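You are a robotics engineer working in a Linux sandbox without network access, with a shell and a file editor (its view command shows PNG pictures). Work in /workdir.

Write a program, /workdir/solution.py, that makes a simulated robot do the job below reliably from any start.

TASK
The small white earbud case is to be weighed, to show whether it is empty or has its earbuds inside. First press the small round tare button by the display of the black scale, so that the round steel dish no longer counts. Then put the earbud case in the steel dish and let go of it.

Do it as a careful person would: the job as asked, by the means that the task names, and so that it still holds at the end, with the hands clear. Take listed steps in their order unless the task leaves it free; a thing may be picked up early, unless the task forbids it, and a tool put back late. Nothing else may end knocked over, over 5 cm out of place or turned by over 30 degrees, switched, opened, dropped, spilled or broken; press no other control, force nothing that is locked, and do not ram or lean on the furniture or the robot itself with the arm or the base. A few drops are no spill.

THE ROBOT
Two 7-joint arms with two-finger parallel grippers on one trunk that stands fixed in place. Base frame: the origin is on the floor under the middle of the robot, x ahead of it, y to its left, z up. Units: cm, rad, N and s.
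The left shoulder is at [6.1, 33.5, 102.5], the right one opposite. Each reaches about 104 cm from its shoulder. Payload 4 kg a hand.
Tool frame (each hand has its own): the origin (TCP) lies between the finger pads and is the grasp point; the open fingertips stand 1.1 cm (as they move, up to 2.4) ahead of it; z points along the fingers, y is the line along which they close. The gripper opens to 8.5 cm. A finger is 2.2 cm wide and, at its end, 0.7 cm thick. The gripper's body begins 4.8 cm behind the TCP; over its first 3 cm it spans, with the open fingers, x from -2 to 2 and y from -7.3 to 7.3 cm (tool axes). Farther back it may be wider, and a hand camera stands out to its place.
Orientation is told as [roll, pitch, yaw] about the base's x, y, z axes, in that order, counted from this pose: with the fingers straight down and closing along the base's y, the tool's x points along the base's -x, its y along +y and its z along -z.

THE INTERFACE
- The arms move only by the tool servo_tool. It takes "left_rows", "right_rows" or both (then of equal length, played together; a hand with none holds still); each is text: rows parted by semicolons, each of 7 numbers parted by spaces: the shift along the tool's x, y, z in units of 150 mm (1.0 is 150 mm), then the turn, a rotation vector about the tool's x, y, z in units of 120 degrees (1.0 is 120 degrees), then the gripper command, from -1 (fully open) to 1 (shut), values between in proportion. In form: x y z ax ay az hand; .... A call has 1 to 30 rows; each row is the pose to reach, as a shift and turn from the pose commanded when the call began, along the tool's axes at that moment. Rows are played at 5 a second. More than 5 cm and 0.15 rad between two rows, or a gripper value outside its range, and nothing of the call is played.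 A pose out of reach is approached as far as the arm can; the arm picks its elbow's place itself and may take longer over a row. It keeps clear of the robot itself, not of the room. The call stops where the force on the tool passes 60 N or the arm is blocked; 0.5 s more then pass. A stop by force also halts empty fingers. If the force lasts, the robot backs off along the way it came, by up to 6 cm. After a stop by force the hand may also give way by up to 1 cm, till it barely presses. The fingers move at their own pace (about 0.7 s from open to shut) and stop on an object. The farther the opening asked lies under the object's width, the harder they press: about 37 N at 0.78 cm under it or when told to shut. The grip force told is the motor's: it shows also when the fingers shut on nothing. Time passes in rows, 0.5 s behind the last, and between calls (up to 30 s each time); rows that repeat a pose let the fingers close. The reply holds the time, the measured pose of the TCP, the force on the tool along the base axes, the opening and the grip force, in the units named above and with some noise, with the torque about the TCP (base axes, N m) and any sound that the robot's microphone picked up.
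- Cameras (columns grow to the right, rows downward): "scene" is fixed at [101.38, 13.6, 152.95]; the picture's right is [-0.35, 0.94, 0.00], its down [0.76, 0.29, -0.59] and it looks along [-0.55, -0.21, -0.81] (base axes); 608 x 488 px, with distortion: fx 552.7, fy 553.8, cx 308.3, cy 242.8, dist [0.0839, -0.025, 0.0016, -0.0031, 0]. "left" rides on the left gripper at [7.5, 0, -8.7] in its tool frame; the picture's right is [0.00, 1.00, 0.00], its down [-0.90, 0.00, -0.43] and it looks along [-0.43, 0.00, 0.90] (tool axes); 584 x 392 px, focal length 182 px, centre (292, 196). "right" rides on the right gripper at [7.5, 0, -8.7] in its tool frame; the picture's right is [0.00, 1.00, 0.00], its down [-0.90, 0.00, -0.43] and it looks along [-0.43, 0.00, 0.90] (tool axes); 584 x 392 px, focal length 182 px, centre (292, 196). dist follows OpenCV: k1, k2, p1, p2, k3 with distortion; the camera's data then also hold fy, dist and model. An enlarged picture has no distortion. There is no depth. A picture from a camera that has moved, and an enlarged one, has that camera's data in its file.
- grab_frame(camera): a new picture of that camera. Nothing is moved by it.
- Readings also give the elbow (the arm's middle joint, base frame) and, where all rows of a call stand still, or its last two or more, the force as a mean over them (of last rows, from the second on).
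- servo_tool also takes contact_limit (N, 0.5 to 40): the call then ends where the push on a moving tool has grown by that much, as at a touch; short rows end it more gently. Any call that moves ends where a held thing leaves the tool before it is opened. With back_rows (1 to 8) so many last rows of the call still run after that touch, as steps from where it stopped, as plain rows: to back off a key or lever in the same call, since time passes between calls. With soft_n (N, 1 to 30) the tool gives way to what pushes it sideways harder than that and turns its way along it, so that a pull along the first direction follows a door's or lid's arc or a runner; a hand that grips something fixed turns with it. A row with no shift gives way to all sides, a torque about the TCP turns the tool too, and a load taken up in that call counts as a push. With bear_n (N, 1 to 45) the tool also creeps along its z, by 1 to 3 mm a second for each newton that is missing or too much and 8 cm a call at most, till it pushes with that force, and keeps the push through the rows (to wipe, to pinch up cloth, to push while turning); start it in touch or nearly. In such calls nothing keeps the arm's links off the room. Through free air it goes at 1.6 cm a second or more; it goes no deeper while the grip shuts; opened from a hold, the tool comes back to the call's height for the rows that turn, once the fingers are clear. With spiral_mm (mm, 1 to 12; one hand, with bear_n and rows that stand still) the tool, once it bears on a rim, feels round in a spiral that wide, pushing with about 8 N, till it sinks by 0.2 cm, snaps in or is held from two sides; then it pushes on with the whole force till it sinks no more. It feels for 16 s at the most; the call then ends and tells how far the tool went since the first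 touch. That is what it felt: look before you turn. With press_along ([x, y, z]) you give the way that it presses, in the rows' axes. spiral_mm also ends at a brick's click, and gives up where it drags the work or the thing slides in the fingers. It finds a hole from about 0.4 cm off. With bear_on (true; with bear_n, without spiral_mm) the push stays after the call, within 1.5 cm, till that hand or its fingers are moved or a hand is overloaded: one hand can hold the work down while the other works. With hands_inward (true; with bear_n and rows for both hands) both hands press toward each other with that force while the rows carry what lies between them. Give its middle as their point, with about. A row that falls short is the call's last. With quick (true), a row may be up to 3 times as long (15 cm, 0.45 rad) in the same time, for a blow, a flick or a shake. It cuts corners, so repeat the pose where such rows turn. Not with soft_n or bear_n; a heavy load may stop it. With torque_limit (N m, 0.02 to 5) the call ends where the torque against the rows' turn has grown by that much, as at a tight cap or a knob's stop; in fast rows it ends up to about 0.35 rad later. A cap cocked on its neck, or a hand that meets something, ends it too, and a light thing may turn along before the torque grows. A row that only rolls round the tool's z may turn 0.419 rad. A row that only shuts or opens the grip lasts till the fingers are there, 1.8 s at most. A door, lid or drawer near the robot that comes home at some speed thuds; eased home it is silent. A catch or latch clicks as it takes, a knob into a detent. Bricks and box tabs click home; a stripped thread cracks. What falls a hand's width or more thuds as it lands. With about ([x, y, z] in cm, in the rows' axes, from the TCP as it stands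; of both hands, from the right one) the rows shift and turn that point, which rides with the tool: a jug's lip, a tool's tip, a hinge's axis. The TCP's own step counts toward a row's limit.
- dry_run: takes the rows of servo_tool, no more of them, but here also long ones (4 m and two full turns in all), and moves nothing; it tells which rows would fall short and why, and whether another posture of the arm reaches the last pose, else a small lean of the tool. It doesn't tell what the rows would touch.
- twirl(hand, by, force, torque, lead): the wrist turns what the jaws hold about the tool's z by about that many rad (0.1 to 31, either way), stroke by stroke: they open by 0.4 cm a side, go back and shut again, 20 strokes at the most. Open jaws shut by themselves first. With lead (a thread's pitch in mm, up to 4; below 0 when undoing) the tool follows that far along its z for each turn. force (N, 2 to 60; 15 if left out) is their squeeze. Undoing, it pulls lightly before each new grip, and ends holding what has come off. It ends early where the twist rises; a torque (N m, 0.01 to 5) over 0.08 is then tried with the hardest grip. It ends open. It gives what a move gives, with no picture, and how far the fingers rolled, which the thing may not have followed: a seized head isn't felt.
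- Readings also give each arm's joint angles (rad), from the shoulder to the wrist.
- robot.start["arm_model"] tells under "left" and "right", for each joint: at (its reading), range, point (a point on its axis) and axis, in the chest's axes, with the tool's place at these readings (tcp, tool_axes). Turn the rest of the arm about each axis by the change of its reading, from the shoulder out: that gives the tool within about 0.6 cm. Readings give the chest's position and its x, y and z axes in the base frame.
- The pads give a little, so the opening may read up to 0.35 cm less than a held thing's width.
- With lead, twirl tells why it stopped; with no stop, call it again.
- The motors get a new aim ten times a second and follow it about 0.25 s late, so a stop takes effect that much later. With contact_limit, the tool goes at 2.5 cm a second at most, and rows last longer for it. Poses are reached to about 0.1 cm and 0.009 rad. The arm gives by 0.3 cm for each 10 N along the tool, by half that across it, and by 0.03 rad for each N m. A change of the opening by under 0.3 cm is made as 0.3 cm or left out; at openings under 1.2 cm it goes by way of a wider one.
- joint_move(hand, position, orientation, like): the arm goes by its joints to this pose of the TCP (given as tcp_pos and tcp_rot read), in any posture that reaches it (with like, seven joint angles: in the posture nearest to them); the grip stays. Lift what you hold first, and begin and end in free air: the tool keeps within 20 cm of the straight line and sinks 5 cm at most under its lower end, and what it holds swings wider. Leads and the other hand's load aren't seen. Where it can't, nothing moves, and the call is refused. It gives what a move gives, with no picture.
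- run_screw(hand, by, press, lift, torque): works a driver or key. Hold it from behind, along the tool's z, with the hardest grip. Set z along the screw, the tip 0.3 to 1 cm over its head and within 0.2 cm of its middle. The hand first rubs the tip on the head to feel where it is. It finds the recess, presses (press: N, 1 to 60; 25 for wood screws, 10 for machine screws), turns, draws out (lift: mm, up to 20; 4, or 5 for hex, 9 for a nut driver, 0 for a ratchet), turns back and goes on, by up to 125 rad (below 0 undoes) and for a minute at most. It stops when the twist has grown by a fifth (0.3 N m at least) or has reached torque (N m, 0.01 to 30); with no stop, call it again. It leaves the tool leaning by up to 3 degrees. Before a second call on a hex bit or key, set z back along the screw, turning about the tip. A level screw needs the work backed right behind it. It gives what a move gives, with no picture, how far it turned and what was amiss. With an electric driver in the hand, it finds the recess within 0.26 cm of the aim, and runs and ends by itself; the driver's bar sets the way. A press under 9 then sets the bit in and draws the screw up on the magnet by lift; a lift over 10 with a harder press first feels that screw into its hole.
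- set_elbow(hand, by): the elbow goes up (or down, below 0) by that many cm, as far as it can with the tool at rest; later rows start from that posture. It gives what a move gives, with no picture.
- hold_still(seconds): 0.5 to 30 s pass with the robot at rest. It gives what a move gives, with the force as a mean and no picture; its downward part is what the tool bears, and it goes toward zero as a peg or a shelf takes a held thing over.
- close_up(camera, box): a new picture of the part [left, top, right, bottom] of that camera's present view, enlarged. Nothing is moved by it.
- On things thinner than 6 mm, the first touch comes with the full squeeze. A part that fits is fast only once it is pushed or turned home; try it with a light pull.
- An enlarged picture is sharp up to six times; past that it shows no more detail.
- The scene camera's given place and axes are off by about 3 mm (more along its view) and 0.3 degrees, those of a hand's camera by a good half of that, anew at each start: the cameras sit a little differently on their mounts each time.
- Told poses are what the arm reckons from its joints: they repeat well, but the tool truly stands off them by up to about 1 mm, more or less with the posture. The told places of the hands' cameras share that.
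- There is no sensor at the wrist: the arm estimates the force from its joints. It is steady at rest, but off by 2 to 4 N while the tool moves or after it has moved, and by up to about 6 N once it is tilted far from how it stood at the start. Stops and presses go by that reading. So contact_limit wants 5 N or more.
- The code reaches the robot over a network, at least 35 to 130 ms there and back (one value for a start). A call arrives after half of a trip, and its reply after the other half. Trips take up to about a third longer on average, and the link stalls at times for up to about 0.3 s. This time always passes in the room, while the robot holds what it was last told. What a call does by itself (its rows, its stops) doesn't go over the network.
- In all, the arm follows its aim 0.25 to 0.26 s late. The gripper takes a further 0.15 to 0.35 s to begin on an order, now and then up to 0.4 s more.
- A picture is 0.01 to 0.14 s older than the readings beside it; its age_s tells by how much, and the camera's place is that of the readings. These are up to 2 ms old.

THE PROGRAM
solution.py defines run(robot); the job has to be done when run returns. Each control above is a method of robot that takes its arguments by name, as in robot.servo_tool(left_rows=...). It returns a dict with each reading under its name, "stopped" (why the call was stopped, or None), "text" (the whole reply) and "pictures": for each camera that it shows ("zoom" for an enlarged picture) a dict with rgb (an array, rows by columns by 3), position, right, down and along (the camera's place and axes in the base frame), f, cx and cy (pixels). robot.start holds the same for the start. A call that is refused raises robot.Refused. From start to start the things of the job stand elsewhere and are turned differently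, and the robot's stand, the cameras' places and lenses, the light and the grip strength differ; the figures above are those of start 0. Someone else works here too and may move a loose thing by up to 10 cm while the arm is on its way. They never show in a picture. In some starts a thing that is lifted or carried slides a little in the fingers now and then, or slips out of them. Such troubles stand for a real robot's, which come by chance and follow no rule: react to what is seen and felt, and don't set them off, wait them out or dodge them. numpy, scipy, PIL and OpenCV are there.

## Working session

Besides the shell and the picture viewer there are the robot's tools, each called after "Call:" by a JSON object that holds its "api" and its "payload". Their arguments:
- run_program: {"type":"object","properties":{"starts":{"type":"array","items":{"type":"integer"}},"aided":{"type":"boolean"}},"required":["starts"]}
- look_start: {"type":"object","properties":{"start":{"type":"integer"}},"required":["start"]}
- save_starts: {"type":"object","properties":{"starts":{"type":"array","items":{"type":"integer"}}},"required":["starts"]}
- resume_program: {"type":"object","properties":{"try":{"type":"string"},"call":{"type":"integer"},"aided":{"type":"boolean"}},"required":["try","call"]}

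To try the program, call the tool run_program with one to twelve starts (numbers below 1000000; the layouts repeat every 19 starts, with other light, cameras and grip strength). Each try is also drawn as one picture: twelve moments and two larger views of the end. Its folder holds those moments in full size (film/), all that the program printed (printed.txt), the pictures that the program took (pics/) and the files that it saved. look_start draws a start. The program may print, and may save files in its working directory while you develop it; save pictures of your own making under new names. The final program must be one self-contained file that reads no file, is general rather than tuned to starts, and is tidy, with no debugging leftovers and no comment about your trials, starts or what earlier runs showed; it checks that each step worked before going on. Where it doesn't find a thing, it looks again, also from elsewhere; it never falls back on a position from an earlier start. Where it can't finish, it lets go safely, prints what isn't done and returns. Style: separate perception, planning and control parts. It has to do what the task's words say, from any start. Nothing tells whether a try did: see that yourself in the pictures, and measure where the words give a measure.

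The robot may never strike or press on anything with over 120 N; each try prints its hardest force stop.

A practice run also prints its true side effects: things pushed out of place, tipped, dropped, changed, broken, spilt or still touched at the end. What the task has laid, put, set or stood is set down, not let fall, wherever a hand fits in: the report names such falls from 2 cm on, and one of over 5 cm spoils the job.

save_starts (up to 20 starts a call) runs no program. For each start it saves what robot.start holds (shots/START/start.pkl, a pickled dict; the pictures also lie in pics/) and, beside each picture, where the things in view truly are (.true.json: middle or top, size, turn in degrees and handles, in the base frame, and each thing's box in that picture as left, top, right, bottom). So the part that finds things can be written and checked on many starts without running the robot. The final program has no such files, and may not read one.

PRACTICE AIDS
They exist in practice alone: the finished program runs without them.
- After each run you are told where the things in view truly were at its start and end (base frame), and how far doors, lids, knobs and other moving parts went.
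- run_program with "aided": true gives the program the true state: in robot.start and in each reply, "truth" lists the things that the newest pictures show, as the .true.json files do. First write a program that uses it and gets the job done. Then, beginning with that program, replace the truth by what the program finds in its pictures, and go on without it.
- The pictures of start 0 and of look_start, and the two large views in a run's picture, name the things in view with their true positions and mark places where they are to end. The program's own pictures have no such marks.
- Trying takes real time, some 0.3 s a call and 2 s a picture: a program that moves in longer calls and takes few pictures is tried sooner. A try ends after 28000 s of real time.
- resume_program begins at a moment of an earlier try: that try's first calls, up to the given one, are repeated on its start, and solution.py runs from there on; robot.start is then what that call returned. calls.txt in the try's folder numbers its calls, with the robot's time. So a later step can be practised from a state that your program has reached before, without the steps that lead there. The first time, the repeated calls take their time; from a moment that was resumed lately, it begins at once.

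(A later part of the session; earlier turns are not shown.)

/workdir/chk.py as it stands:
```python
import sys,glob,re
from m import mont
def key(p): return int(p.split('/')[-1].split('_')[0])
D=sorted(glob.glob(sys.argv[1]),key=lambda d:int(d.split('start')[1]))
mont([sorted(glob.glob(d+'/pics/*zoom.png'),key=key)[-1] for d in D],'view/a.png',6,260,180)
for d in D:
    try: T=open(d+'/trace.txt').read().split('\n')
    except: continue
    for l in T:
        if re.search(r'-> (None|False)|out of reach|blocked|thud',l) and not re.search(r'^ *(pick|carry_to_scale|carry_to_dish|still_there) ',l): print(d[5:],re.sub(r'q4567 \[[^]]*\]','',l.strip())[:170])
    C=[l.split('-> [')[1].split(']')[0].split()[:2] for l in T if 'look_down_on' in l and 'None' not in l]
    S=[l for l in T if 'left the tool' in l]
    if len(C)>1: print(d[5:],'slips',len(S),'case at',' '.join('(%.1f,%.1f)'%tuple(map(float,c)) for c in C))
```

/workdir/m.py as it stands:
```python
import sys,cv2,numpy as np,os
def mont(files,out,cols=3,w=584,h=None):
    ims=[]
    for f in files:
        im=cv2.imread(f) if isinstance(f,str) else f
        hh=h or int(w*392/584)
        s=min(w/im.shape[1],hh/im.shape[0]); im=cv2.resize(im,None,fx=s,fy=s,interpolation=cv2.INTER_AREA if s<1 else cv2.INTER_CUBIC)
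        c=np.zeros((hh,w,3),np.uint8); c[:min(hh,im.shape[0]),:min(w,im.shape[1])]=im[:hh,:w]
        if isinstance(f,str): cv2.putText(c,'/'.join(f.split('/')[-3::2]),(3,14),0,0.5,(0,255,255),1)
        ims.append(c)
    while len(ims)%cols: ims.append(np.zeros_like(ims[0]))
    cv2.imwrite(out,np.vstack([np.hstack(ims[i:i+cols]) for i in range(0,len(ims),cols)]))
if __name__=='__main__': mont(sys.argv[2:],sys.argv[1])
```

Call:
{"api": "run_program", "payload": {"starts": [1000,1001,1002,1003,1004,1005,1006,1007,1008,1009,1010,1011]}}

```text
start 1000: the program ran to its end; ended at 103 s after 59 calls; force stops 0; side effects: none; picture: runs/013_start1000/film.png
truly, at the start (base frame, cm): kitchen scale tare button middle [65.4, 9.5, 75.9], slid to -0.0 (shut 0.0, open 0.2); earbud case middle [80.4, -26.7, 75.0], turned -131.0 degrees; parts dish middle [75.8, 15.0, 77.9], turned -90.0 degrees
truly, at the end (base frame, cm): kitchen scale tare button middle [65.4, 9.5, 75.9], slid to -0.0 (shut 0.0, open 0.2); earbud case middle [76.3, 14.7, 78.2], turned -104.0 degrees; parts dish middle [75.8, 15.0, 77.9], turned -90.0 degrees
truly, parts that move: kitchen scale tare button slides from 0 (shut) to 2 (open) mm: -0 at the start, -0 to 1.5 on the way, -0 at the end; soldering station power button slides from 0 (shut) to 2 (open) mm: -0 at the start, -0 to -0 on the way, -0 at the end; temperature dial turns from 0 (shut) to 270 (open) degrees: 135 at the start, 135 to 135 on the way, 135 at the end; top desk drawer unit drawer slides from 0 (shut) to 455 (open) mm: 0 at the start, 0 to 0 on the way, 0 at the end; dryer switch slides from 0 (shut) to 24 (open) mm: 0 at the start, 0 to 0 on the way, 0 at the end; tester power button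 slides from 0 (shut) to 2 (open) mm: -0 at the start, -0 to -0 on the way, -0 at the end
Tared: the display shows zero.
Looking for the case again.
Done: the earbud case lies in the dish of the tared scale.

start 1001: the program ran to its end; ended at 81 s after 45 calls; force stops 0; side effects: none; picture: runs/013_start1001/film.png
truly, at the start (base frame, cm): kitchen scale tare button middle [65.4, -0.5, 75.9], slid to -0.0 (shut 0.0, open 0.2); earbud case middle [82.0, -36.1, 75.0], turned -9.0 degrees; parts dish middle [75.8, 5.0, 77.9], turned -90.0 degrees
truly, at the end (base frame, cm): kitchen scale tare button middle [65.4, -0.5, 75.9], slid to -0.0 (shut 0.0, open 0.2); earbud case middle [75.8, 5.0, 78.2], turned 29.0 degrees; parts dish middle [75.8, 5.0, 77.9], turned -90.0 degrees
truly, parts that move: kitchen scale tare button slides from 0 (shut) to 2 (open) mm: -0 at the start, -0 to 1.5 on the way, -0 at the end; soldering station power button slides from 0 (shut) to 2 (open) mm: -0 at the start, -0 to -0 on the way, -0 at the end; temperature dial turns from 0 (shut) to 270 (open) degrees: 135 at the start, 135 to 135 on the way, 135 at the end; top desk drawer unit drawer slides from 0 (shut) to 455 (open) mm: 0 at the start, 0 to 0 on the way, 0 at the end
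Tared: the display shows zero.
Done: the earbud case lies in the dish of the tared scale.

start 1002: the program ran to its end; ended at 83 s after 48 calls; force stops 0; side effects: none; picture: runs/013_start1002/film.png
truly, at the start (base frame, cm): kitchen scale tare button middle [55.4, -0.5, 75.9], slid to -0.0 (shut 0.0, open 0.2); earbud case middle [54.1, -36.4, 75.0], turned -83.0 degrees; parts dish middle [65.8, 5.0, 77.9], turned -90.0 degrees; kitchen scale middle [64.0, 5.0, 74.9], turned -90.0 degrees; mint spare pickup middle [78.2, 29.0, 74.9], turned -96.0 degrees; black spare pickup middle [83.2, 21.6, 74.9], turned -114.0 degrees; soldering iron lead middle [84.3, 3.5, 74.8]
truly, at the end (base frame, cm): kitchen scale tare button middle [55.4, -0.5, 75.9], slid to -0.0 (shut 0.0, open 0.2); earbud case middle [65.8, 5.0, 78.2], turned -57.0 degrees; parts dish middle [65.8, 5.0, 77.9], turned -90.0 degrees; white foam tray middle [66.5, 60.0, 75.1], turned -93.0 degrees
truly, parts that move: kitchen scale tare button slides from 0 (shut) to 2 (open) mm: -0 at the start, -0 to 2 on the way, -0 at the end; soldering station power button slides from 0 (shut) to 2 (open) mm: -0 at the start, -0 to -0 on the way, -0 at the end; temperature dial turns from 0 (shut) to 270 (open) degrees: 135 at the start, 135 to 135 on the way, 135 at the end; top desk drawer unit drawer slides from 0 (shut) to 455 (open) mm: 0 at the start, 0 to 0 on the way, 0 at the end
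Tared: the display shows zero.
Done: the earbud case lies in the dish of the tared scale.

start 1003: the program ran to its end; ended at 79 s after 44 calls; force stops 0; side effects: none; picture: runs/013_start1003/film.png
truly, at the start (base frame, cm): kitchen scale tare button middle [65.4, -0.5, 75.9], slid to -0.0 (shut 0.0, open 0.2); earbud case middle [84.2, -9.6, 75.0], turned 9.0 degrees; parts dish middle [75.8, 5.0, 77.9], turned -90.0 degrees
truly, at the end (base frame, cm): kitchen scale tare button middle [65.4, -0.5, 75.9], slid to -0.0 (shut 0.0, open 0.2); earbud case middle [75.8, 5.0, 78.2], turned 28.0 degrees; parts dish middle [75.8, 5.0, 77.9], turned -90.0 degrees
truly, parts that move: kitchen scale tare button slides from 0 (shut) to 2 (open) mm: -0 at the start, -0 to 1.5 on the way, -0 at the end; soldering station power button slides from 0 (shut) to 2 (open) mm: -0 at the start, -0 to -0 on the way, -0 at the end; temperature dial turns from 0 (shut) to 270 (open) degrees: 135 at the start, 135 to 135 on the way, 135 at the end; top desk drawer unit drawer slides from 0 (shut) to 455 (open) mm: 0 at the start, 0 to 0 on the way, 0 at the end
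Tared: the display shows zero.
Done: the earbud case lies in the dish of the tared scale.

start 1004: the program ran to its end; ended at 78 s after 44 calls; force stops 0; side effects: none; picture: runs/013_start1004/film.png
truly, at the start (base frame, cm): kitchen scale tare button middle [65.4, 4.5, 75.9], slid to -0.0 (shut 0.0, open 0.2); earbud case middle [69.3, -24.6, 75.0], turned 10.0 degrees; parts dish middle [75.8, 10.0, 77.9], turned -90.0 degrees; kitchen scale middle [74.0, 10.0, 74.9], turned -90.0 degrees
truly, at the end (base frame, cm): kitchen scale tare button middle [65.4, 4.5, 75.9], slid to -0.0 (shut 0.0, open 0.2); earbud case middle [75.7, 10.0, 78.2], turned 31.0 degrees; parts dish middle [75.8, 10.0, 77.9], turned -90.0 degrees
truly, parts that move: kitchen scale tare button slides from 0 (shut) to 2 (open) mm: -0 at the start, -0 to 1.6 on the way, -0 at the end; soldering station power button slides from 0 (shut) to 2 (open) mm: -0 at the start, -0 to -0 on the way, -0 at the end; temperature dial turns from 0 (shut) to 270 (open) degrees: 135 at the start, 135 to 135 on the way, 135 at the end; top desk drawer unit drawer slides from 0 (shut) to 455 (open) mm: 0 at the start, 0 to 0 on the way, 0 at the end
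Tared: the display shows zero.
Done: the earbud case lies in the dish of the tared scale.

start 1005: the program ran to its end; ended at 72 s after 43 calls; force stops 0; side effects: none; picture: runs/013_start1005/film.png
truly, at the start (base frame, cm): kitchen scale tare button middle [55.4, -0.5, 75.9], slid to -0.0 (shut 0.0, open 0.2); earbud case middle [80.3, -12.0, 75.0], turned 34.0 degrees; parts dish middle [65.8, 5.0, 77.9], turned -90.0 degrees; kitchen scale middle [64.0, 5.0, 74.9], turned -90.0 degrees
truly, at the end (base frame, cm): kitchen scale tare button middle [55.4, -0.5, 75.9], slid to -0.0 (shut 0.0, open 0.2); earbud case middle [65.6, 5.2, 78.2], turned 40.0 degrees; parts dish middle [65.8, 5.0, 77.9], turned -90.0 degrees; white foam tray middle [66.5, 60.0, 75.1], turned -93.0 degrees
truly, parts that move: kitchen scale tare button slides from 0 (shut) to 2 (open) mm: -0 at the start, -0 to 1.6 on the way, -0 at the end; soldering station power button slides from 0 (shut) to 2 (open) mm: -0 at the start, -0 to -0 on the way, -0 at the end; temperature dial turns from 0 (shut) to 270 (open) degrees: 135 at the start, 135 to 135 on the way, 135 at the end; top desk drawer unit drawer slides from 0 (shut) to 455 (open) mm: 0 at the start, 0 to 0 on the way, 0 at the end
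Tared: the display shows zero.
The case slipped out of the fingers.
Done: the earbud case lies in the dish of the tared scale.

start 1006: the program ran to its end; ended at 150 s after 112 calls; force stops 0; side effects: none; picture: runs/013_start1006/film.png
truly, at the start (base frame, cm): kitchen scale tare button middle [65.4, 9.5, 75.9], slid to -0.0 (shut 0.0, open 0.2); earbud case middle [67.3, -10.7, 75.0], turned -76.0 degrees; parts dish middle [75.8, 15.0, 77.9], turned -90.0 degrees; kitchen scale middle [74.0, 15.0, 74.9], turned -90.0 degrees
truly, at the end (base frame, cm): kitchen scale tare button middle [65.4, 9.5, 75.9], slid to -0.0 (shut 0.0, open 0.2); earbud case middle [75.7, 14.9, 78.2], turned -55.0 degrees; parts dish middle [75.8, 15.0, 77.9], turned -90.0 degrees
truly, parts that move: kitchen scale tare button slides from 0 (shut) to 2 (open) mm: -0 at the start, -0 to 1.5 on the way, -0 at the end; soldering station power button slides from 0 (shut) to 2 (open) mm: -0 at the start, -0 to -0 on the way, -0 at the end; temperature dial turns from 0 (shut) to 270 (open) degrees: 135 at the start, 135 to 135 on the way, 135 at the end; top desk drawer unit drawer slides from 0 (shut) to 455 (open) mm: 0 at the start, 0 to 0 on the way, 0 at the end
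Tared: the display shows zero.
Looking for the case again.
The case slipped out of the fingers.
Looking for the case again.
The case slipped out of the fingers.
Looking for the case again.
The case slipped out of the fingers.
Looking for the case again.
Done: the earbud case lies in the dish of the tared scale.

start 1007: the program ran to its end; ended at 78 s after 45 calls; force stops 0; side effects: none; picture: runs/013_start1007/film.png
truly, at the start (base frame, cm): kitchen scale tare button middle [65.4, -0.5, 75.9], slid to -0.0 (shut 0.0, open 0.2); earbud case middle [63.8, -20.1, 75.0], turned -8.0 degrees; parts dish middle [75.8, 5.0, 77.9], turned -90.0 degrees
truly, at the end (base frame, cm): kitchen scale tare button middle [65.4, -0.5, 75.9], slid to -0.0 (shut 0.0, open 0.2); earbud case middle [75.6, 5.1, 78.2], turned 29.0 degrees; parts dish middle [75.8, 5.0, 77.9], turned -90.0 degrees
truly, parts that move: kitchen scale tare button slides from 0 (shut) to 2 (open) mm: -0 at the start, -0 to 1.5 on the way, -0 at the end; soldering station power button slides from 0 (shut) to 2 (open) mm: -0 at the start, -0 to -0 on the way, -0 at the end; temperature dial turns from 0 (shut) to 270 (open) degrees: 135 at the start, 135 to 135 on the way, 135 at the end; top desk drawer unit drawer slides from 0 (shut) to 455 (open) mm: 0 at the start, 0 to 0 on the way, 0 at the end
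Tared: the display shows zero.
Done: the earbud case lies in the dish of the tared scale.

start 1008: the program ran to its end; ended at 82 s after 45 calls; force stops 0; side effects: none; picture: runs/013_start1008/film.png
truly, at the start (base frame, cm): kitchen scale tare button middle [60.4, 4.5, 75.9], slid to -0.0 (shut 0.0, open 0.2); earbud case middle [60.1, -24.6, 75.0], turned -34.0 degrees; parts dish middle [70.8, 10.0, 77.9], turned -90.0 degrees; kitchen scale middle [69.0, 10.0, 74.9], turned -90.0 degrees
truly, at the end (base frame, cm): kitchen scale tare button middle [60.4, 4.5, 75.9], slid to -0.0 (shut 0.0, open 0.2); earbud case middle [70.7, 10.1, 78.2], turned 34.0 degrees; parts dish middle [70.8, 10.0, 77.9], turned -90.0 degrees
truly, parts that move: kitchen scale tare button slides from 0 (shut) to 2 (open) mm: -0 at the start, -0 to 1.5 on the way, -0 at the end; soldering station power button slides from 0 (shut) to 2 (open) mm: -0 at the start, -0 to -0 on the way, -0 at the end; temperature dial turns from 0 (shut) to 270 (open) degrees: 135 at the start, 135 to 135 on the way, 135 at the end; top desk drawer unit drawer slides from 0 (shut) to 455 (open) mm: 0 at the start, 0 to 0 on the way, 0 at the end
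Tared: the display shows zero.
Done: the earbud case lies in the dish of the tared scale.

start 1009: the program ran to its end; ended at 164 s after 117 calls; force stops 0; side effects: none; picture: runs/013_start1009/film.png
truly, at the start (base frame, cm): kitchen scale tare button middle [65.4, 4.5, 75.9], slid to -0.0 (shut 0.0, open 0.2); earbud case middle [67.0, -7.1, 75.0], turned -101.0 degrees; parts dish middle [75.8, 10.0, 77.9], turned -90.0 degrees
truly, at the end (base frame, cm): kitchen scale tare button middle [65.4, 4.5, 75.9], slid to -0.0 (shut 0.0, open 0.2); earbud case middle [75.5, 10.1, 78.2], turned -109.0 degrees; parts dish middle [75.8, 10.0, 77.9], turned -90.0 degrees
truly, parts that move: kitchen scale tare button slides from 0 (shut) to 2 (open) mm: -0 at the start, -0 to 1.4 on the way, -0 at the end; soldering station power button slides from 0 (shut) to 2 (open) mm: -0 at the start, -0 to -0 on the way, -0 at the end; temperature dial turns from 0 (shut) to 270 (open) degrees: 135 at the start, 135 to 135 on the way, 135 at the end; top desk drawer unit drawer slides from 0 (shut) to 455 (open) mm: 0 at the start, 0 to 0 on the way, 0 at the end
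Tared: the display shows zero.
The case slipped out of the fingers.
Looking for the case again.
The case slipped out of the fingers.
Looking for the case again.
The case slipped out of the fingers.
Looking for the case again.
The case slipped out of the fingers.
Looking for the case again.
Done: the earbud case lies in the dish of the tared scale.

start 1010: the program ran to its end; ended at 84 s after 45 calls; force stops 0; side effects: none; picture: runs/013_start1010/film.png
truly, at the start (base frame, cm): kitchen scale tare button middle [60.4, -0.5, 75.9], slid to -0.0 (shut 0.0, open 0.2); earbud case middle [59.1, -34.4, 75.0], turned -110.0 degrees; parts dish middle [70.8, 5.0, 77.9], turned -90.0 degrees; kitchen scale middle [69.0, 5.0, 74.9], turned -90.0 degrees
truly, at the end (base frame, cm): kitchen scale tare button middle [60.4, -0.5, 75.9], slid to -0.0 (shut 0.0, open 0.2); earbud case middle [70.6, 5.1, 78.2], turned -60.0 degrees; parts dish middle [70.8, 5.0, 77.9], turned -90.0 degrees; white foam tray middle [71.5, 60.0, 75.1], turned -93.0 degrees
truly, parts that move: kitchen scale tare button slides from 0 (shut) to 2 (open) mm: -0 at the start, -0 to 1.5 on the way, -0 at the end; soldering station power button slides from 0 (shut) to 2 (open) mm: -0 at the start, -0 to -0 on the way, -0 at the end; temperature dial turns from 0 (shut) to 270 (open) degrees: 135 at the start, 135 to 135 on the way, 135 at the end; top desk drawer unit drawer slides from 0 (shut) to 455 (open) mm: 0 at the start, 0 to 0 on the way, 0 at the end
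Tared: the display shows zero.
Done: the earbud case lies in the dish of the tared scale.

start 1011: the program ran to its end; ended at 75 s after 44 calls; force stops 0; side effects: none; picture: runs/013_start1011/film.png
truly, at the start (base frame, cm): kitchen scale tare button middle [55.4, 4.5, 75.9], slid to -0.0 (shut 0.0, open 0.2); earbud case middle [53.7, -28.6, 75.0], turned -129.0 degrees; parts dish middle [65.8, 10.0, 77.9], turned -90.0 degrees; kitchen scale middle [64.0, 10.0, 74.9], turned -90.0 degrees
truly, at the end (base frame, cm): kitchen scale tare button middle [55.4, 4.5, 75.9], slid to -0.0 (shut 0.0, open 0.2); earbud case middle [65.7, 9.8, 78.2], turned -145.0 degrees; parts dish middle [65.8, 10.0, 77.9], turned -90.0 degrees; white foam tray middle [66.5, 65.0, 75.1], turned -93.0 degrees
truly, parts that move: kitchen scale tare button slides from 0 (shut) to 2 (open) mm: -0 at the start, -0 to 1.6 on the way, -0 at the end; soldering station power button slides from 0 (shut) to 2 (open) mm: -0 at the start, -0 to -0 on the way, -0 at the end; temperature dial turns from 0 (shut) to 270 (open) degrees: 135 at the start, 135 to 135 on the way, 135 at the end; top desk drawer unit drawer slides from 0 (shut) to 455 (open) mm: 0 at the start, 0 to 0 on the way, 0 at the end
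Tared: the display shows zero.
Done: the earbud case lies in the dish of the tared scale.
```

```bash
cd /workdir && python3 chk.py 'runs/013*'; cat runs/013_start1002/calls.txt | head -24 | tr '\n' ';'; echo; cat runs/013_start1001/calls.txt | head -24 | tr '\n' ';'; echo; cat runs/013_start1000/calls.txt | tr '\n' ';'; ls runs/013_start1002/pics | grep png | tr '\n' ' '
```

```text
1 3.5 s servo_tool;2 5.1 s servo_tool;3 5.2 s grab_frame;4 5.3 s grab_frame;5 5.6 s close_up;6 7.7 s servo_tool;7 10.6 s servo_tool;8 11.8 s servo_tool;9 16.1 s servo_tool;10 17.3 s servo_tool;11 18.4 s servo_tool;12 20.1 s servo_tool;13 20.2 s grab_frame;14 20.3 s close_up;15 24.1 s servo_tool;16 24.1 s grab_frame;17 24.2 s grab_frame;18 24.3 s grab_frame;19 25.2 s close_up;20 31.8 s servo_tool;21 31.8 s grab_frame;22 33.5 s servo_tool;23 33.5 s grab_frame;24 35.6 s servo_tool;
1 3.4 s servo_tool;2 6.0 s servo_tool;3 6.0 s grab_frame;4 6.1 s grab_frame;5 6.4 s close_up;6 8.3 s servo_tool;7 11.3 s servo_tool;8 12.4 s servo_tool;9 16.1 s servo_tool;10 17.3 s servo_tool;11 18.4 s servo_tool;12 20.4 s servo_tool;13 20.4 s grab_frame;14 20.5 s close_up;15 24.6 s servo_tool;16 24.7 s grab_frame;17 24.8 s grab_frame;18 24.8 s grab_frame;19 25.8 s close_up;20 30.1 s servo_tool;21 34.1 s servo_tool;22 34.1 s grab_frame;23 34.5 s dry_run;24 35.8 s servo_tool;
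1 4.2 s servo_tool;2 6.8 s servo_tool;3 6.8 s grab_frame;4 6.9 s grab_frame;5 7.3 s close_up;6 9.4 s servo_tool;7 12.4 s servo_tool;8 13.6 s servo_tool;9 17.7 s servo_tool;10 18.9 s servo_tool;11 20.1 s servo_tool;12 21.9 s servo_tool;13 22.0 s grab_frame;14 22.1 s close_up;15 25.6 s servo_tool;16 25.6 s grab_frame;17 25.7 s grab_frame;18 25.8 s grab_frame;19 26.7 s close_up;20 31.9 s servo_tool;21 32.0 s grab_frame;22 32.3 s dry_run;23 33.9 s servo_tool;24 34.0 s grab_frame;25 35.2 s servo_tool;26 36.4 s servo_tool;27 37.7 s servo_tool;28 37.8 s grab_frame;29 37.9 s grab_frame;30 38.0 s grab_frame;31 39.0 s close_up;32 39.1 s close_up;33 43.6 s servo_tool;34 49.8 s servo_tool;35 49.9 s grab_frame;36 50.2 s dry_run;37 51.6 s servo_tool;38 51.7 s grab_frame;39 52.9 s servo_tool;40 55.1 s servo_tool;41 55.2 s grab_frame;42 57.1 s servo_tool;43 58.3 s servo_tool;44 68.9 s servo_tool;45 70.5 s servo_tool;46 73.3 s servo_tool;47 73.4 s grab_frame;48 77.8 s servo_tool;49 78.9 s hold_still;50 80.1 s servo_tool;51 81.3 s servo_tool;52 82.5 s servo_tool;53 83.8 s servo_tool;54 88.0 s servo_tool;55 92.4 s servo_tool;56 96.8 s servo_tool;57 96.9 s grab_frame;58 97.0 s close_up;59 102.5 s servo_tool;000_left.png 000_right.png 000_scene.png 004_left.png 005_scene.png 006_zoom.png 016_left.png 017_zoom.png 020_scene.png 021_left.png 022_right.png 023_zoom.png 026_right.png 028_right.png 030_right.png 034_right.png 037_right.png 045_right.png 057_left.png 058_zoom.png 
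```

View /workdir/view/a.png

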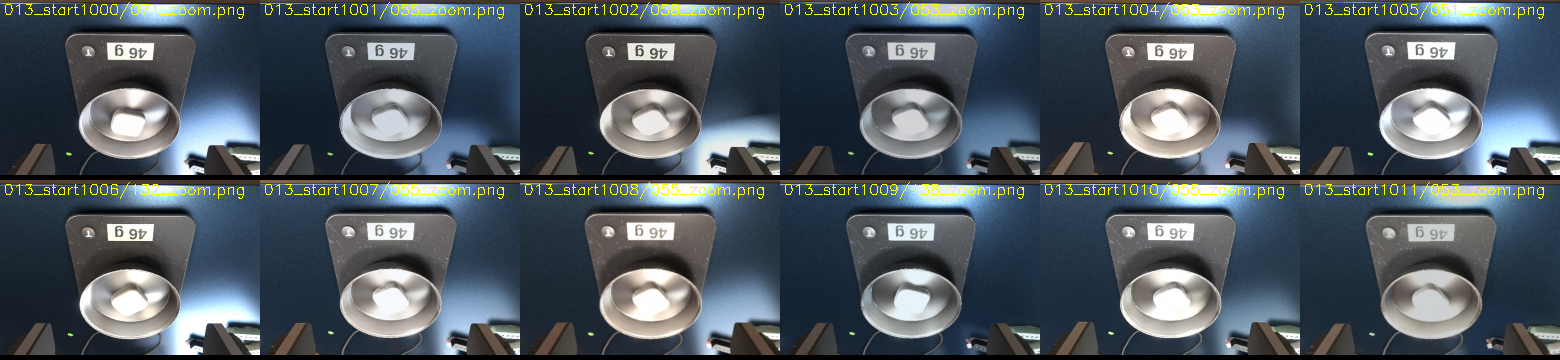

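Call:
{"api": "run_program", "payload": {"starts": [1012,1013,1014,1015,1016,1017,1018,1021,1022,1030,1033,1034]}}

```text
start 1012: the program ran to its end; ended at 91 s after 56 calls; force stops 0; side effects: none; picture: runs/014_start1012/film.png
truly, at the start (base frame, cm): kitchen scale tare button middle [60.4, -0.5, 75.9], slid to -0.0 (shut 0.0, open 0.2); earbud case middle [67.0, -36.6, 75.0], turned 92.0 degrees; parts dish middle [70.8, 5.0, 77.9], turned -90.0 degrees; kitchen scale middle [69.0, 5.0, 74.9], turned -90.0 degrees
truly, at the end (base frame, cm): kitchen scale tare button middle [60.4, -0.5, 75.9], slid to -0.0 (shut 0.0, open 0.2); earbud case middle [70.3, 5.1, 78.2], turned 121.0 degrees; parts dish middle [70.8, 5.0, 77.9], turned -90.0 degrees; white foam tray middle [71.5, 60.0, 75.1], turned -93.0 degrees
truly, parts that move: kitchen scale tare button slides from 0 (shut) to 2 (open) mm: -0 at the start, -0 to 1.5 on the way, -0 at the end; soldering station power button slides from 0 (shut) to 2 (open) mm: -0 at the start, -0 to -0 on the way, -0 at the end; temperature dial turns from 0 (shut) to 270 (open) degrees: 135 at the start, 135 to 135 on the way, 135 at the end; top desk drawer unit drawer slides from 0 (shut) to 455 (open) mm: 0 at the start, 0 to 0 on the way, 0 at the end; middle desk drawer unit drawer slides from 0 (shut) to 455 (open) mm: 0 at the start, 0 to 0 on the way, 0 at the end
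Tared: the display shows zero.
Looking for the case again.
Done: the earbud case lies in the dish of the tared scale.

start 1013: the program ran to its end; ended at 79 s after 44 calls; force stops 0; side effects: none; picture: runs/014_start1013/film.png
truly, at the start (base frame, cm): kitchen scale tare button middle [55.4, 4.5, 75.9], slid to -0.0 (shut 0.0, open 0.2); earbud case middle [57.2, -25.2, 75.0], turned 101.0 degrees; parts dish middle [65.8, 10.0, 77.9], turned -90.0 degrees; kitchen scale middle [64.0, 10.0, 74.9], turned -90.0 degrees; mint spare pickup middle [78.2, 34.0, 74.9], turned -96.0 degrees; black spare pickup middle [83.2, 26.6, 74.9], turned -114.0 degrees
truly, at the end (base frame, cm): kitchen scale tare button middle [55.4, 4.5, 75.9], slid to -0.0 (shut 0.0, open 0.2); earbud case middle [65.6, 10.3, 78.2], turned 126.0 degrees; parts dish middle [65.8, 10.0, 77.9], turned -90.0 degrees; white foam tray middle [66.5, 65.0, 75.1], turned -93.0 degrees
truly, parts that move: kitchen scale tare button slides from 0 (shut) to 2 (open) mm: -0 at the start, -0 to 1.5 on the way, -0 at the end; soldering station power button slides from 0 (shut) to 2 (open) mm: -0 at the start, -0 to -0 on the way, -0 at the end; temperature dial turns from 0 (shut) to 270 (open) degrees: 135 at the start, 135 to 135 on the way, 135 at the end; top desk drawer unit drawer slides from 0 (shut) to 455 (open) mm: 0 at the start, 0 to 0 on the way, 0 at the end
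Tared: the display shows zero.
Done: the earbud case lies in the dish of the tared scale.

start 1014: the program ran to its end; ended at 79 s after 44 calls; force stops 0; side effects: none; picture: runs/014_start1014/film.png
truly, at the start (base frame, cm): kitchen scale tare button middle [65.4, -0.5, 75.9], slid to -0.0 (shut 0.0, open 0.2); earbud case middle [91.6, -13.1, 75.0], turned -86.0 degrees; parts dish middle [75.8, 5.0, 77.9], turned -90.0 degrees
truly, at the end (base frame, cm): kitchen scale tare button middle [65.4, -0.5, 75.9], slid to -0.0 (shut 0.0, open 0.2); earbud case middle [76.0, 5.0, 78.2], turned -62.0 degrees; parts dish middle [75.8, 5.0, 77.9], turned -90.0 degrees
truly, parts that move: kitchen scale tare button slides from 0 (shut) to 2 (open) mm: -0 at the start, -0 to 1.5 on the way, -0 at the end; soldering station power button slides from 0 (shut) to 2 (open) mm: -0 at the start, -0 to -0 on the way, -0 at the end; temperature dial turns from 0 (shut) to 270 (open) degrees: 135 at the start, 135 to 135 on the way, 135 at the end
Tared: the display shows zero.
Done: the earbud case lies in the dish of the tared scale.

start 1015: the program ran to its end; ended at 76 s after 44 calls; force stops 0; side effects: none; picture: runs/014_start1015/film.png
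truly, at the start (base frame, cm): kitchen scale tare button middle [60.4, -0.5, 75.9], slid to -0.0 (shut 0.0, open 0.2); earbud case middle [57.6, -18.6, 75.0], turned 24.0 degrees; parts dish middle [70.8, 5.0, 77.9], turned -90.0 degrees
truly, at the end (base frame, cm): kitchen scale tare button middle [60.4, -0.5, 75.9], slid to -0.0 (shut 0.0, open 0.2); earbud case middle [70.7, 4.9, 78.2], turned 30.0 degrees; parts dish middle [70.8, 5.0, 77.9], turned -90.0 degrees; white foam tray middle [71.5, 60.0, 75.1], turned -93.0 degrees
truly, parts that move: kitchen scale tare button slides from 0 (shut) to 2 (open) mm: -0 at the start, -0 to 1.5 on the way, -0 at the end; soldering station power button slides from 0 (shut) to 2 (open) mm: -0 at the start, -0 to -0 on the way, -0 at the end; temperature dial turns from 0 (shut) to 270 (open) degrees: 135 at the start, 135 to 135 on the way, 135 at the end; top desk drawer unit drawer slides from 0 (shut) to 455 (open) mm: 0 at the start, 0 to 0 on the way, 0 at the end
Tared: the display shows zero.
Done: the earbud case lies in the dish of the tared scale.

start 1016: the program ran to its end; ended at 88 s after 56 calls; force stops 0; side effects: none; picture: runs/014_start1016/film.png
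truly, at the start (base frame, cm): kitchen scale tare button middle [65.4, -0.5, 75.9], slid to -0.0 (shut 0.0, open 0.2); earbud case middle [76.1, -23.2, 75.0], turned -133.0 degrees; parts dish middle [75.8, 5.0, 77.9], turned -90.0 degrees
truly, at the end (base frame, cm): kitchen scale tare button middle [65.4, -0.5, 75.9], slid to -0.0 (shut 0.0, open 0.2); earbud case middle [76.0, 5.1, 78.2], turned -61.0 degrees; parts dish middle [75.8, 5.0, 77.9], turned -90.0 degrees
truly, parts that move: kitchen scale tare button slides from 0 (shut) to 2 (open) mm: -0 at the start, -0 to 1.5 on the way, -0 at the end; soldering station power button slides from 0 (shut) to 2 (open) mm: -0 at the start, -0 to -0 on the way, -0 at the end; temperature dial turns from 0 (shut) to 270 (open) degrees: 135 at the start, 135 to 135 on the way, 135 at the end; top desk drawer unit drawer slides from 0 (shut) to 455 (open) mm: 0 at the start, 0 to 0 on the way, 0 at the end; middle desk drawer unit drawer slides from 0 (shut) to 455 (open) mm: 0 at the start, 0 to 0 on the way, 0 at the end
Tared: the display shows zero.
Looking for the case again.
Done: the earbud case lies in the dish of the tared scale.

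start 1017: the program ran to its end; ended at 100 s after 65 calls; force stops 0; side effects: none; picture: runs/014_start1017/film.png
truly, at the start (base frame, cm): kitchen scale tare button middle [60.4, 9.5, 75.9], slid to -0.0 (shut 0.0, open 0.2); earbud case middle [67.5, -26.1, 75.0], turned 175.0 degrees; parts dish middle [70.8, 15.0, 77.9], turned -90.0 degrees; kitchen scale middle [69.0, 15.0, 74.9], turned -90.0 degrees
truly, at the end (base frame, cm): kitchen scale tare button middle [60.4, 9.5, 75.9], slid to -0.0 (shut 0.0, open 0.2); earbud case middle [71.2, 15.2, 78.2], turned -143.0 degrees; parts dish middle [70.8, 15.0, 77.9], turned -90.0 degrees
truly, parts that move: kitchen scale tare button slides from 0 (shut) to 2 (open) mm: -0 at the start, -0 to 1.6 on the way, -0 at the end; soldering station power button slides from 0 (shut) to 2 (open) mm: -0 at the start, -0 to -0 on the way, -0 at the end; temperature dial turns from 0 (shut) to 270 (open) degrees: 135 at the start, 135 to 135 on the way, 135 at the end; top desk drawer unit drawer slides from 0 (shut) to 455 (open) mm: 0 at the start, 0 to 0 on the way, 0 at the end; middle desk drawer unit drawer slides from 0 (shut) to 455 (open) mm: 0 at the start, 0 to 0 on the way, 0 at the end
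Tared: the display shows zero.
The case slipped out of the fingers.
Looking for the case again.
Done: the earbud case lies in the dish of the tared scale.

start 1018: the program ran to its end; ended at 81 s after 47 calls; force stops 0; side effects: none; picture: runs/014_start1018/film.png
truly, at the start (base frame, cm): kitchen scale tare button middle [60.4, -0.5, 75.9], slid to -0.0 (shut 0.0, open 0.2); earbud case middle [76.5, -34.2, 75.0], turned -119.0 degrees; parts dish middle [70.8, 5.0, 77.9], turned -90.0 degrees; kitchen scale middle [69.0, 5.0, 74.9], turned -90.0 degrees; mint spare pickup middle [83.2, 29.0, 74.9], turned -96.0 degrees
truly, at the end (base frame, cm): kitchen scale tare button middle [60.4, -0.5, 75.9], slid to -0.0 (shut 0.0, open 0.2); earbud case middle [71.4, 5.0, 78.2], turned -60.0 degrees; parts dish middle [70.8, 5.0, 77.9], turned -90.0 degrees; white foam tray middle [71.5, 60.0, 75.1], turned -93.0 degrees
truly, parts that move: kitchen scale tare button slides from 0 (shut) to 2 (open) mm: -0 at the start, -0 to 1.5 on the way, -0 at the end; soldering station power button slides from 0 (shut) to 2 (open) mm: -0 at the start, -0 to -0 on the way, -0 at the end; temperature dial turns from 0 (shut) to 270 (open) degrees: 135 at the start, 135 to 135 on the way, 135 at the end; top desk drawer unit drawer slides from 0 (shut) to 455 (open) mm: 0 at the start, 0 to 0 on the way, 0 at the end; middle desk drawer unit drawer slides from 0 (shut) to 455 (open) mm: 0 at the start, 0 to 0 on the way, 0 at the end
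Tared: the display shows zero.
Done: the earbud case lies in the dish of the tared scale.

start 1021: the program ran to its end; ended at 118 s after 81 calls; force stops 0; side effects: none; picture: runs/014_start1021/film.png
truly, at the start (base frame, cm): kitchen scale tare button middle [55.4, -0.5, 75.9], slid to -0.0 (shut 0.0, open 0.2); earbud case middle [54.1, -36.4, 75.0], turned -83.0 degrees; parts dish middle [65.8, 5.0, 77.9], turned -90.0 degrees; kitchen scale middle [64.0, 5.0, 74.9], turned -90.0 degrees
truly, at the end (base frame, cm): kitchen scale tare button middle [55.4, -0.5, 75.9], slid to -0.0 (shut 0.0, open 0.2); earbud case middle [65.8, 5.6, 78.2], turned -27.0 degrees; parts dish middle [65.8, 5.0, 77.9], turned -90.0 degrees; white foam tray middle [66.5, 60.0, 75.1], turned -93.0 degrees
truly, parts that move: kitchen scale tare button slides from 0 (shut) to 2 (open) mm: -0 at the start, -0 to 1.4 on the way, -0 at the end; soldering station power button slides from 0 (shut) to 2 (open) mm: -0 at the start, -0 to -0 on the way, -0 at the end; temperature dial turns from 0 (shut) to 270 (open) degrees: 135 at the start, 135 to 135 on the way, 135 at the end; top desk drawer unit drawer slides from 0 (shut) to 455 (open) mm: 0 at the start, 0 to 0 on the way, 0 at the end
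Tared: the display shows zero.
The case slipped out of the fingers.
Looking for the case again.
The case slipped out of the fingers.
Looking for the case again.
The case slipped out of the fingers.
Done: the earbud case lies in the dish of the tared scale.

start 1022: the program ran to its end; ended at 80 s after 44 calls; force stops 0; side effects: none; picture: runs/014_start1022/film.png
truly, at the start (base frame, cm): kitchen scale tare button middle [65.4, -0.5, 75.9], slid to -0.0 (shut 0.0, open 0.2); earbud case middle [84.2, -9.6, 75.0], turned 9.0 degrees; parts dish middle [75.8, 5.0, 77.9], turned -90.0 degrees; kitchen scale middle [74.0, 5.0, 74.9], turned -90.0 degrees
truly, at the end (base frame, cm): kitchen scale tare button middle [65.4, -0.5, 75.9], slid to -0.0 (shut 0.0, open 0.2); earbud case middle [75.7, 5.2, 78.2], turned 28.0 degrees; parts dish middle [75.8, 5.0, 77.9], turned -90.0 degrees
truly, parts that move: kitchen scale tare button slides from 0 (shut) to 2 (open) mm: -0 at the start, -0 to 2 on the way, -0 at the end; soldering station power button slides from 0 (shut) to 2 (open) mm: -0 at the start, -0 to -0 on the way, -0 at the end; temperature dial turns from 0 (shut) to 270 (open) degrees: 135 at the start, 135 to 135 on the way, 135 at the end; top desk drawer unit drawer slides from 0 (shut) to 455 (open) mm: 0 at the start, 0 to 0 on the way, 0 at the end
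Tared: the display shows zero.
Done: the earbud case lies in the dish of the tared scale.

start 1030: the program ran to its end; ended at 97 s after 60 calls; force stops 0; side effects: none; picture: runs/014_start1030/film.png
truly, at the start (base frame, cm): kitchen scale tare button middle [55.4, 4.5, 75.9], slid to -0.0 (shut 0.0, open 0.2); earbud case middle [53.7, -28.6, 75.0], turned -129.0 degrees; parts dish middle [65.8, 10.0, 77.9], turned -90.0 degrees; kitchen scale middle [64.0, 10.0, 74.9], turned -90.0 degrees
truly, at the end (base frame, cm): kitchen scale tare button middle [55.4, 4.5, 75.9], slid to -0.0 (shut 0.0, open 0.2); earbud case middle [66.1, 9.8, 78.2], turned -112.0 degrees; parts dish middle [65.8, 10.0, 77.9], turned -90.0 degrees; white foam tray middle [66.5, 65.0, 75.1], turned -93.0 degrees
truly, parts that move: kitchen scale tare button slides from 0 (shut) to 2 (open) mm: -0 at the start, -0 to 1.5 on the way, -0 at the end; soldering station power button slides from 0 (shut) to 2 (open) mm: -0 at the start, -0 to -0 on the way, -0 at the end; temperature dial turns from 0 (shut) to 270 (open) degrees: 135 at the start, 135 to 135 on the way, 135 at the end; top desk drawer unit drawer slides from 0 (shut) to 455 (open) mm: 0 at the start, 0 to 0 on the way, 0 at the end
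Tared: the display shows zero.
Looking for the case again.
Done: the earbud case lies in the dish of the tared scale.

start 1033: the program ran to its end; ended at 85 s after 56 calls; force stops 0; side effects: none; picture: runs/014_start1033/film.png
truly, at the start (base frame, cm): kitchen scale tare button middle [65.4, -0.5, 75.9], slid to -0.0 (shut 0.0, open 0.2); earbud case middle [91.6, -13.1, 75.0], turned -86.0 degrees; parts dish middle [75.8, 5.0, 77.9], turned -90.0 degrees
truly, at the end (base frame, cm): kitchen scale tare button middle [65.4, -0.5, 75.9], slid to -0.0 (shut 0.0, open 0.2); earbud case middle [75.6, 4.9, 78.2], turned -62.0 degrees; parts dish middle [75.8, 5.0, 77.9], turned -90.0 degrees
truly, parts that move: kitchen scale tare button slides from 0 (shut) to 2 (open) mm: -0 at the start, -0 to 1.6 on the way, -0 at the end; soldering station power button slides from 0 (shut) to 2 (open) mm: -0 at the start, -0 to -0 on the way, -0 at the end; temperature dial turns from 0 (shut) to 270 (open) degrees: 135 at the start, 135 to 135 on the way, 135 at the end; top desk drawer unit drawer slides from 0 (shut) to 455 (open) mm: 0 at the start, 0 to 0 on the way, 0 at the end; tester power button slides from 0 (shut) to 2 (open) mm: -0 at the start, -0 to -0 on the way, -0 at the end
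Tared: the display shows zero.
Looking for the case again.
Done: the earbud case lies in the dish of the tared scale.

start 1034: the program ran to its end; ended at 87 s after 56 calls; force stops 0; side effects: none; picture: runs/014_start1034/film.png
truly, at the start (base frame, cm): kitchen scale tare button middle [60.4, -0.5, 75.9], slid to -0.0 (shut 0.0, open 0.2); earbud case middle [57.6, -18.6, 75.0], turned 24.0 degrees; parts dish middle [70.8, 5.0, 77.9], turned -90.0 degrees; kitchen scale middle [69.0, 5.0, 74.9], turned -90.0 degrees
truly, at the end (base frame, cm): kitchen scale tare button middle [60.4, -0.5, 75.9], slid to -0.0 (shut 0.0, open 0.2); earbud case middle [70.7, 5.2, 78.2], turned 31.0 degrees; parts dish middle [70.8, 5.0, 77.9], turned -90.0 degrees; white foam tray middle [71.5, 60.0, 75.1], turned -93.0 degrees
truly, parts that move: kitchen scale tare button slides from 0 (shut) to 2 (open) mm: -0 at the start, -0 to 1.5 on the way, -0 at the end; soldering station power button slides from 0 (shut) to 2 (open) mm: -0 at the start, -0 to -0 on the way, -0 at the end; temperature dial turns from 0 (shut) to 270 (open) degrees: 135 at the start, 135 to 135 on the way, 135 at the end; top desk drawer unit drawer slides from 0 (shut) to 455 (open) mm: 0 at the start, 0 to 0 on the way, 0 at the end
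Tared: the display shows zero.
Looking for the case again.
Done: the earbud case lies in the dish of the tared scale.
```

```bash
cd /workdir && python3 chk.py 'runs/014*'; md5sum solution.py runs/014_start1034/solution.py runs/013_start1000/solution.py; grep -c slipped runs/01[34]_*/printed.txt | grep -v ':0'; cat runs/01[34]_*/printed.txt | grep -c Done; for s in 013_start1005 014_start1021; do tail -16 runs/$s/calls.txt | tr '\n' ';'; echo; done
```

```text
51e6cc13975db303402c8ba79a1c604a  solution.py
51e6cc13975db303402c8ba79a1c604a  runs/014_start1034/solution.py
51e6cc13975db303402c8ba79a1c604a  runs/013_start1000/solution.py
runs/013_start1005/printed.txt:1
runs/013_start1006/printed.txt:3
runs/013_start1009/printed.txt:4
runs/014_start1017/printed.txt:1
runs/014_start1021/printed.txt:3
24
28 38.2 s servo_tool;29 39.5 s servo_tool;30 47.4 s servo_tool;31 48.9 s servo_tool;32 51.7 s servo_tool;33 51.8 s grab_frame;34 54.9 s servo_tool;35 56.0 s hold_still;36 56.9 s servo_tool;37 58.0 s servo_tool;38 59.8 s servo_tool;39 64.7 s servo_tool;40 68.5 s servo_tool;41 68.5 s grab_frame;42 68.6 s close_up;43 72.5 s servo_tool;
66 83.5 s servo_tool;67 92.4 s servo_tool;68 93.9 s servo_tool;69 96.7 s servo_tool;70 96.7 s grab_frame;71 99.8 s servo_tool;72 100.8 s servo_tool;73 101.8 s hold_still;74 103.0 s servo_tool;75 104.1 s servo_tool;76 105.7 s servo_tool;77 110.4 s servo_tool;78 114.2 s servo_tool;79 114.2 s grab_frame;80 114.3 s close_up;81 118.2 s servo_tool;
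```

View /workdir/view/a.png

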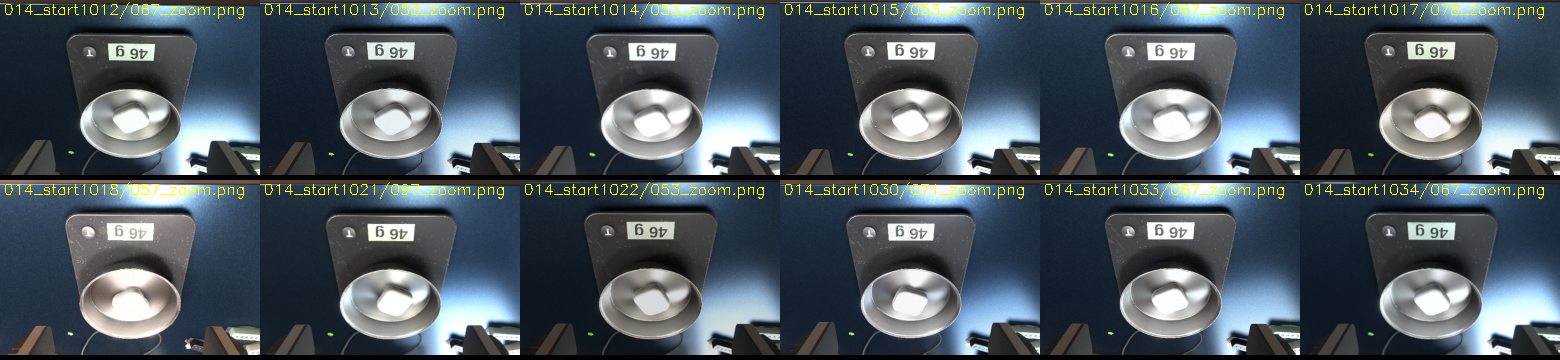

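View /workdir/runs/014_start1021/film.png

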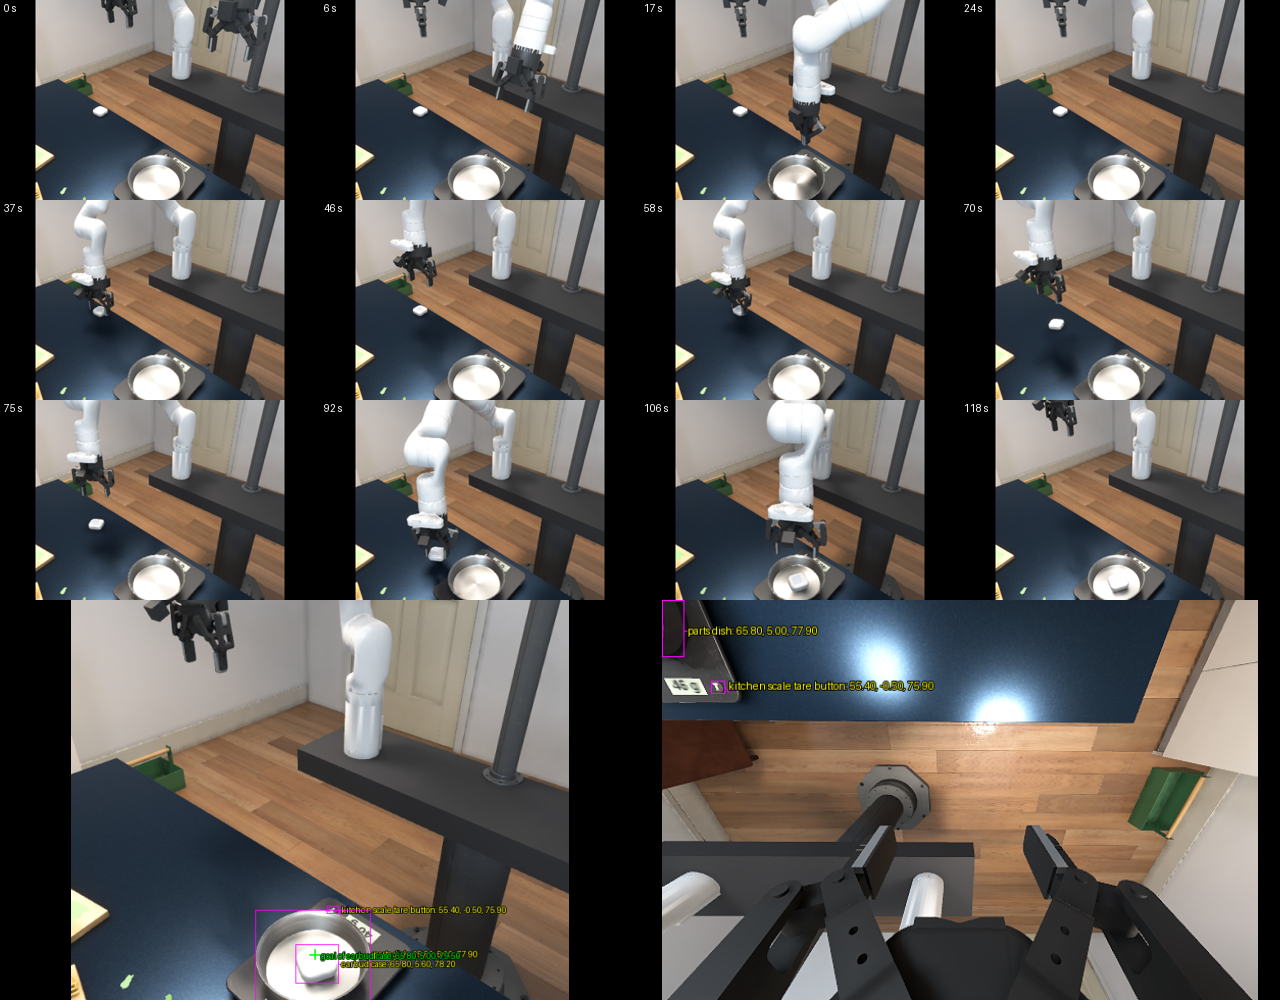

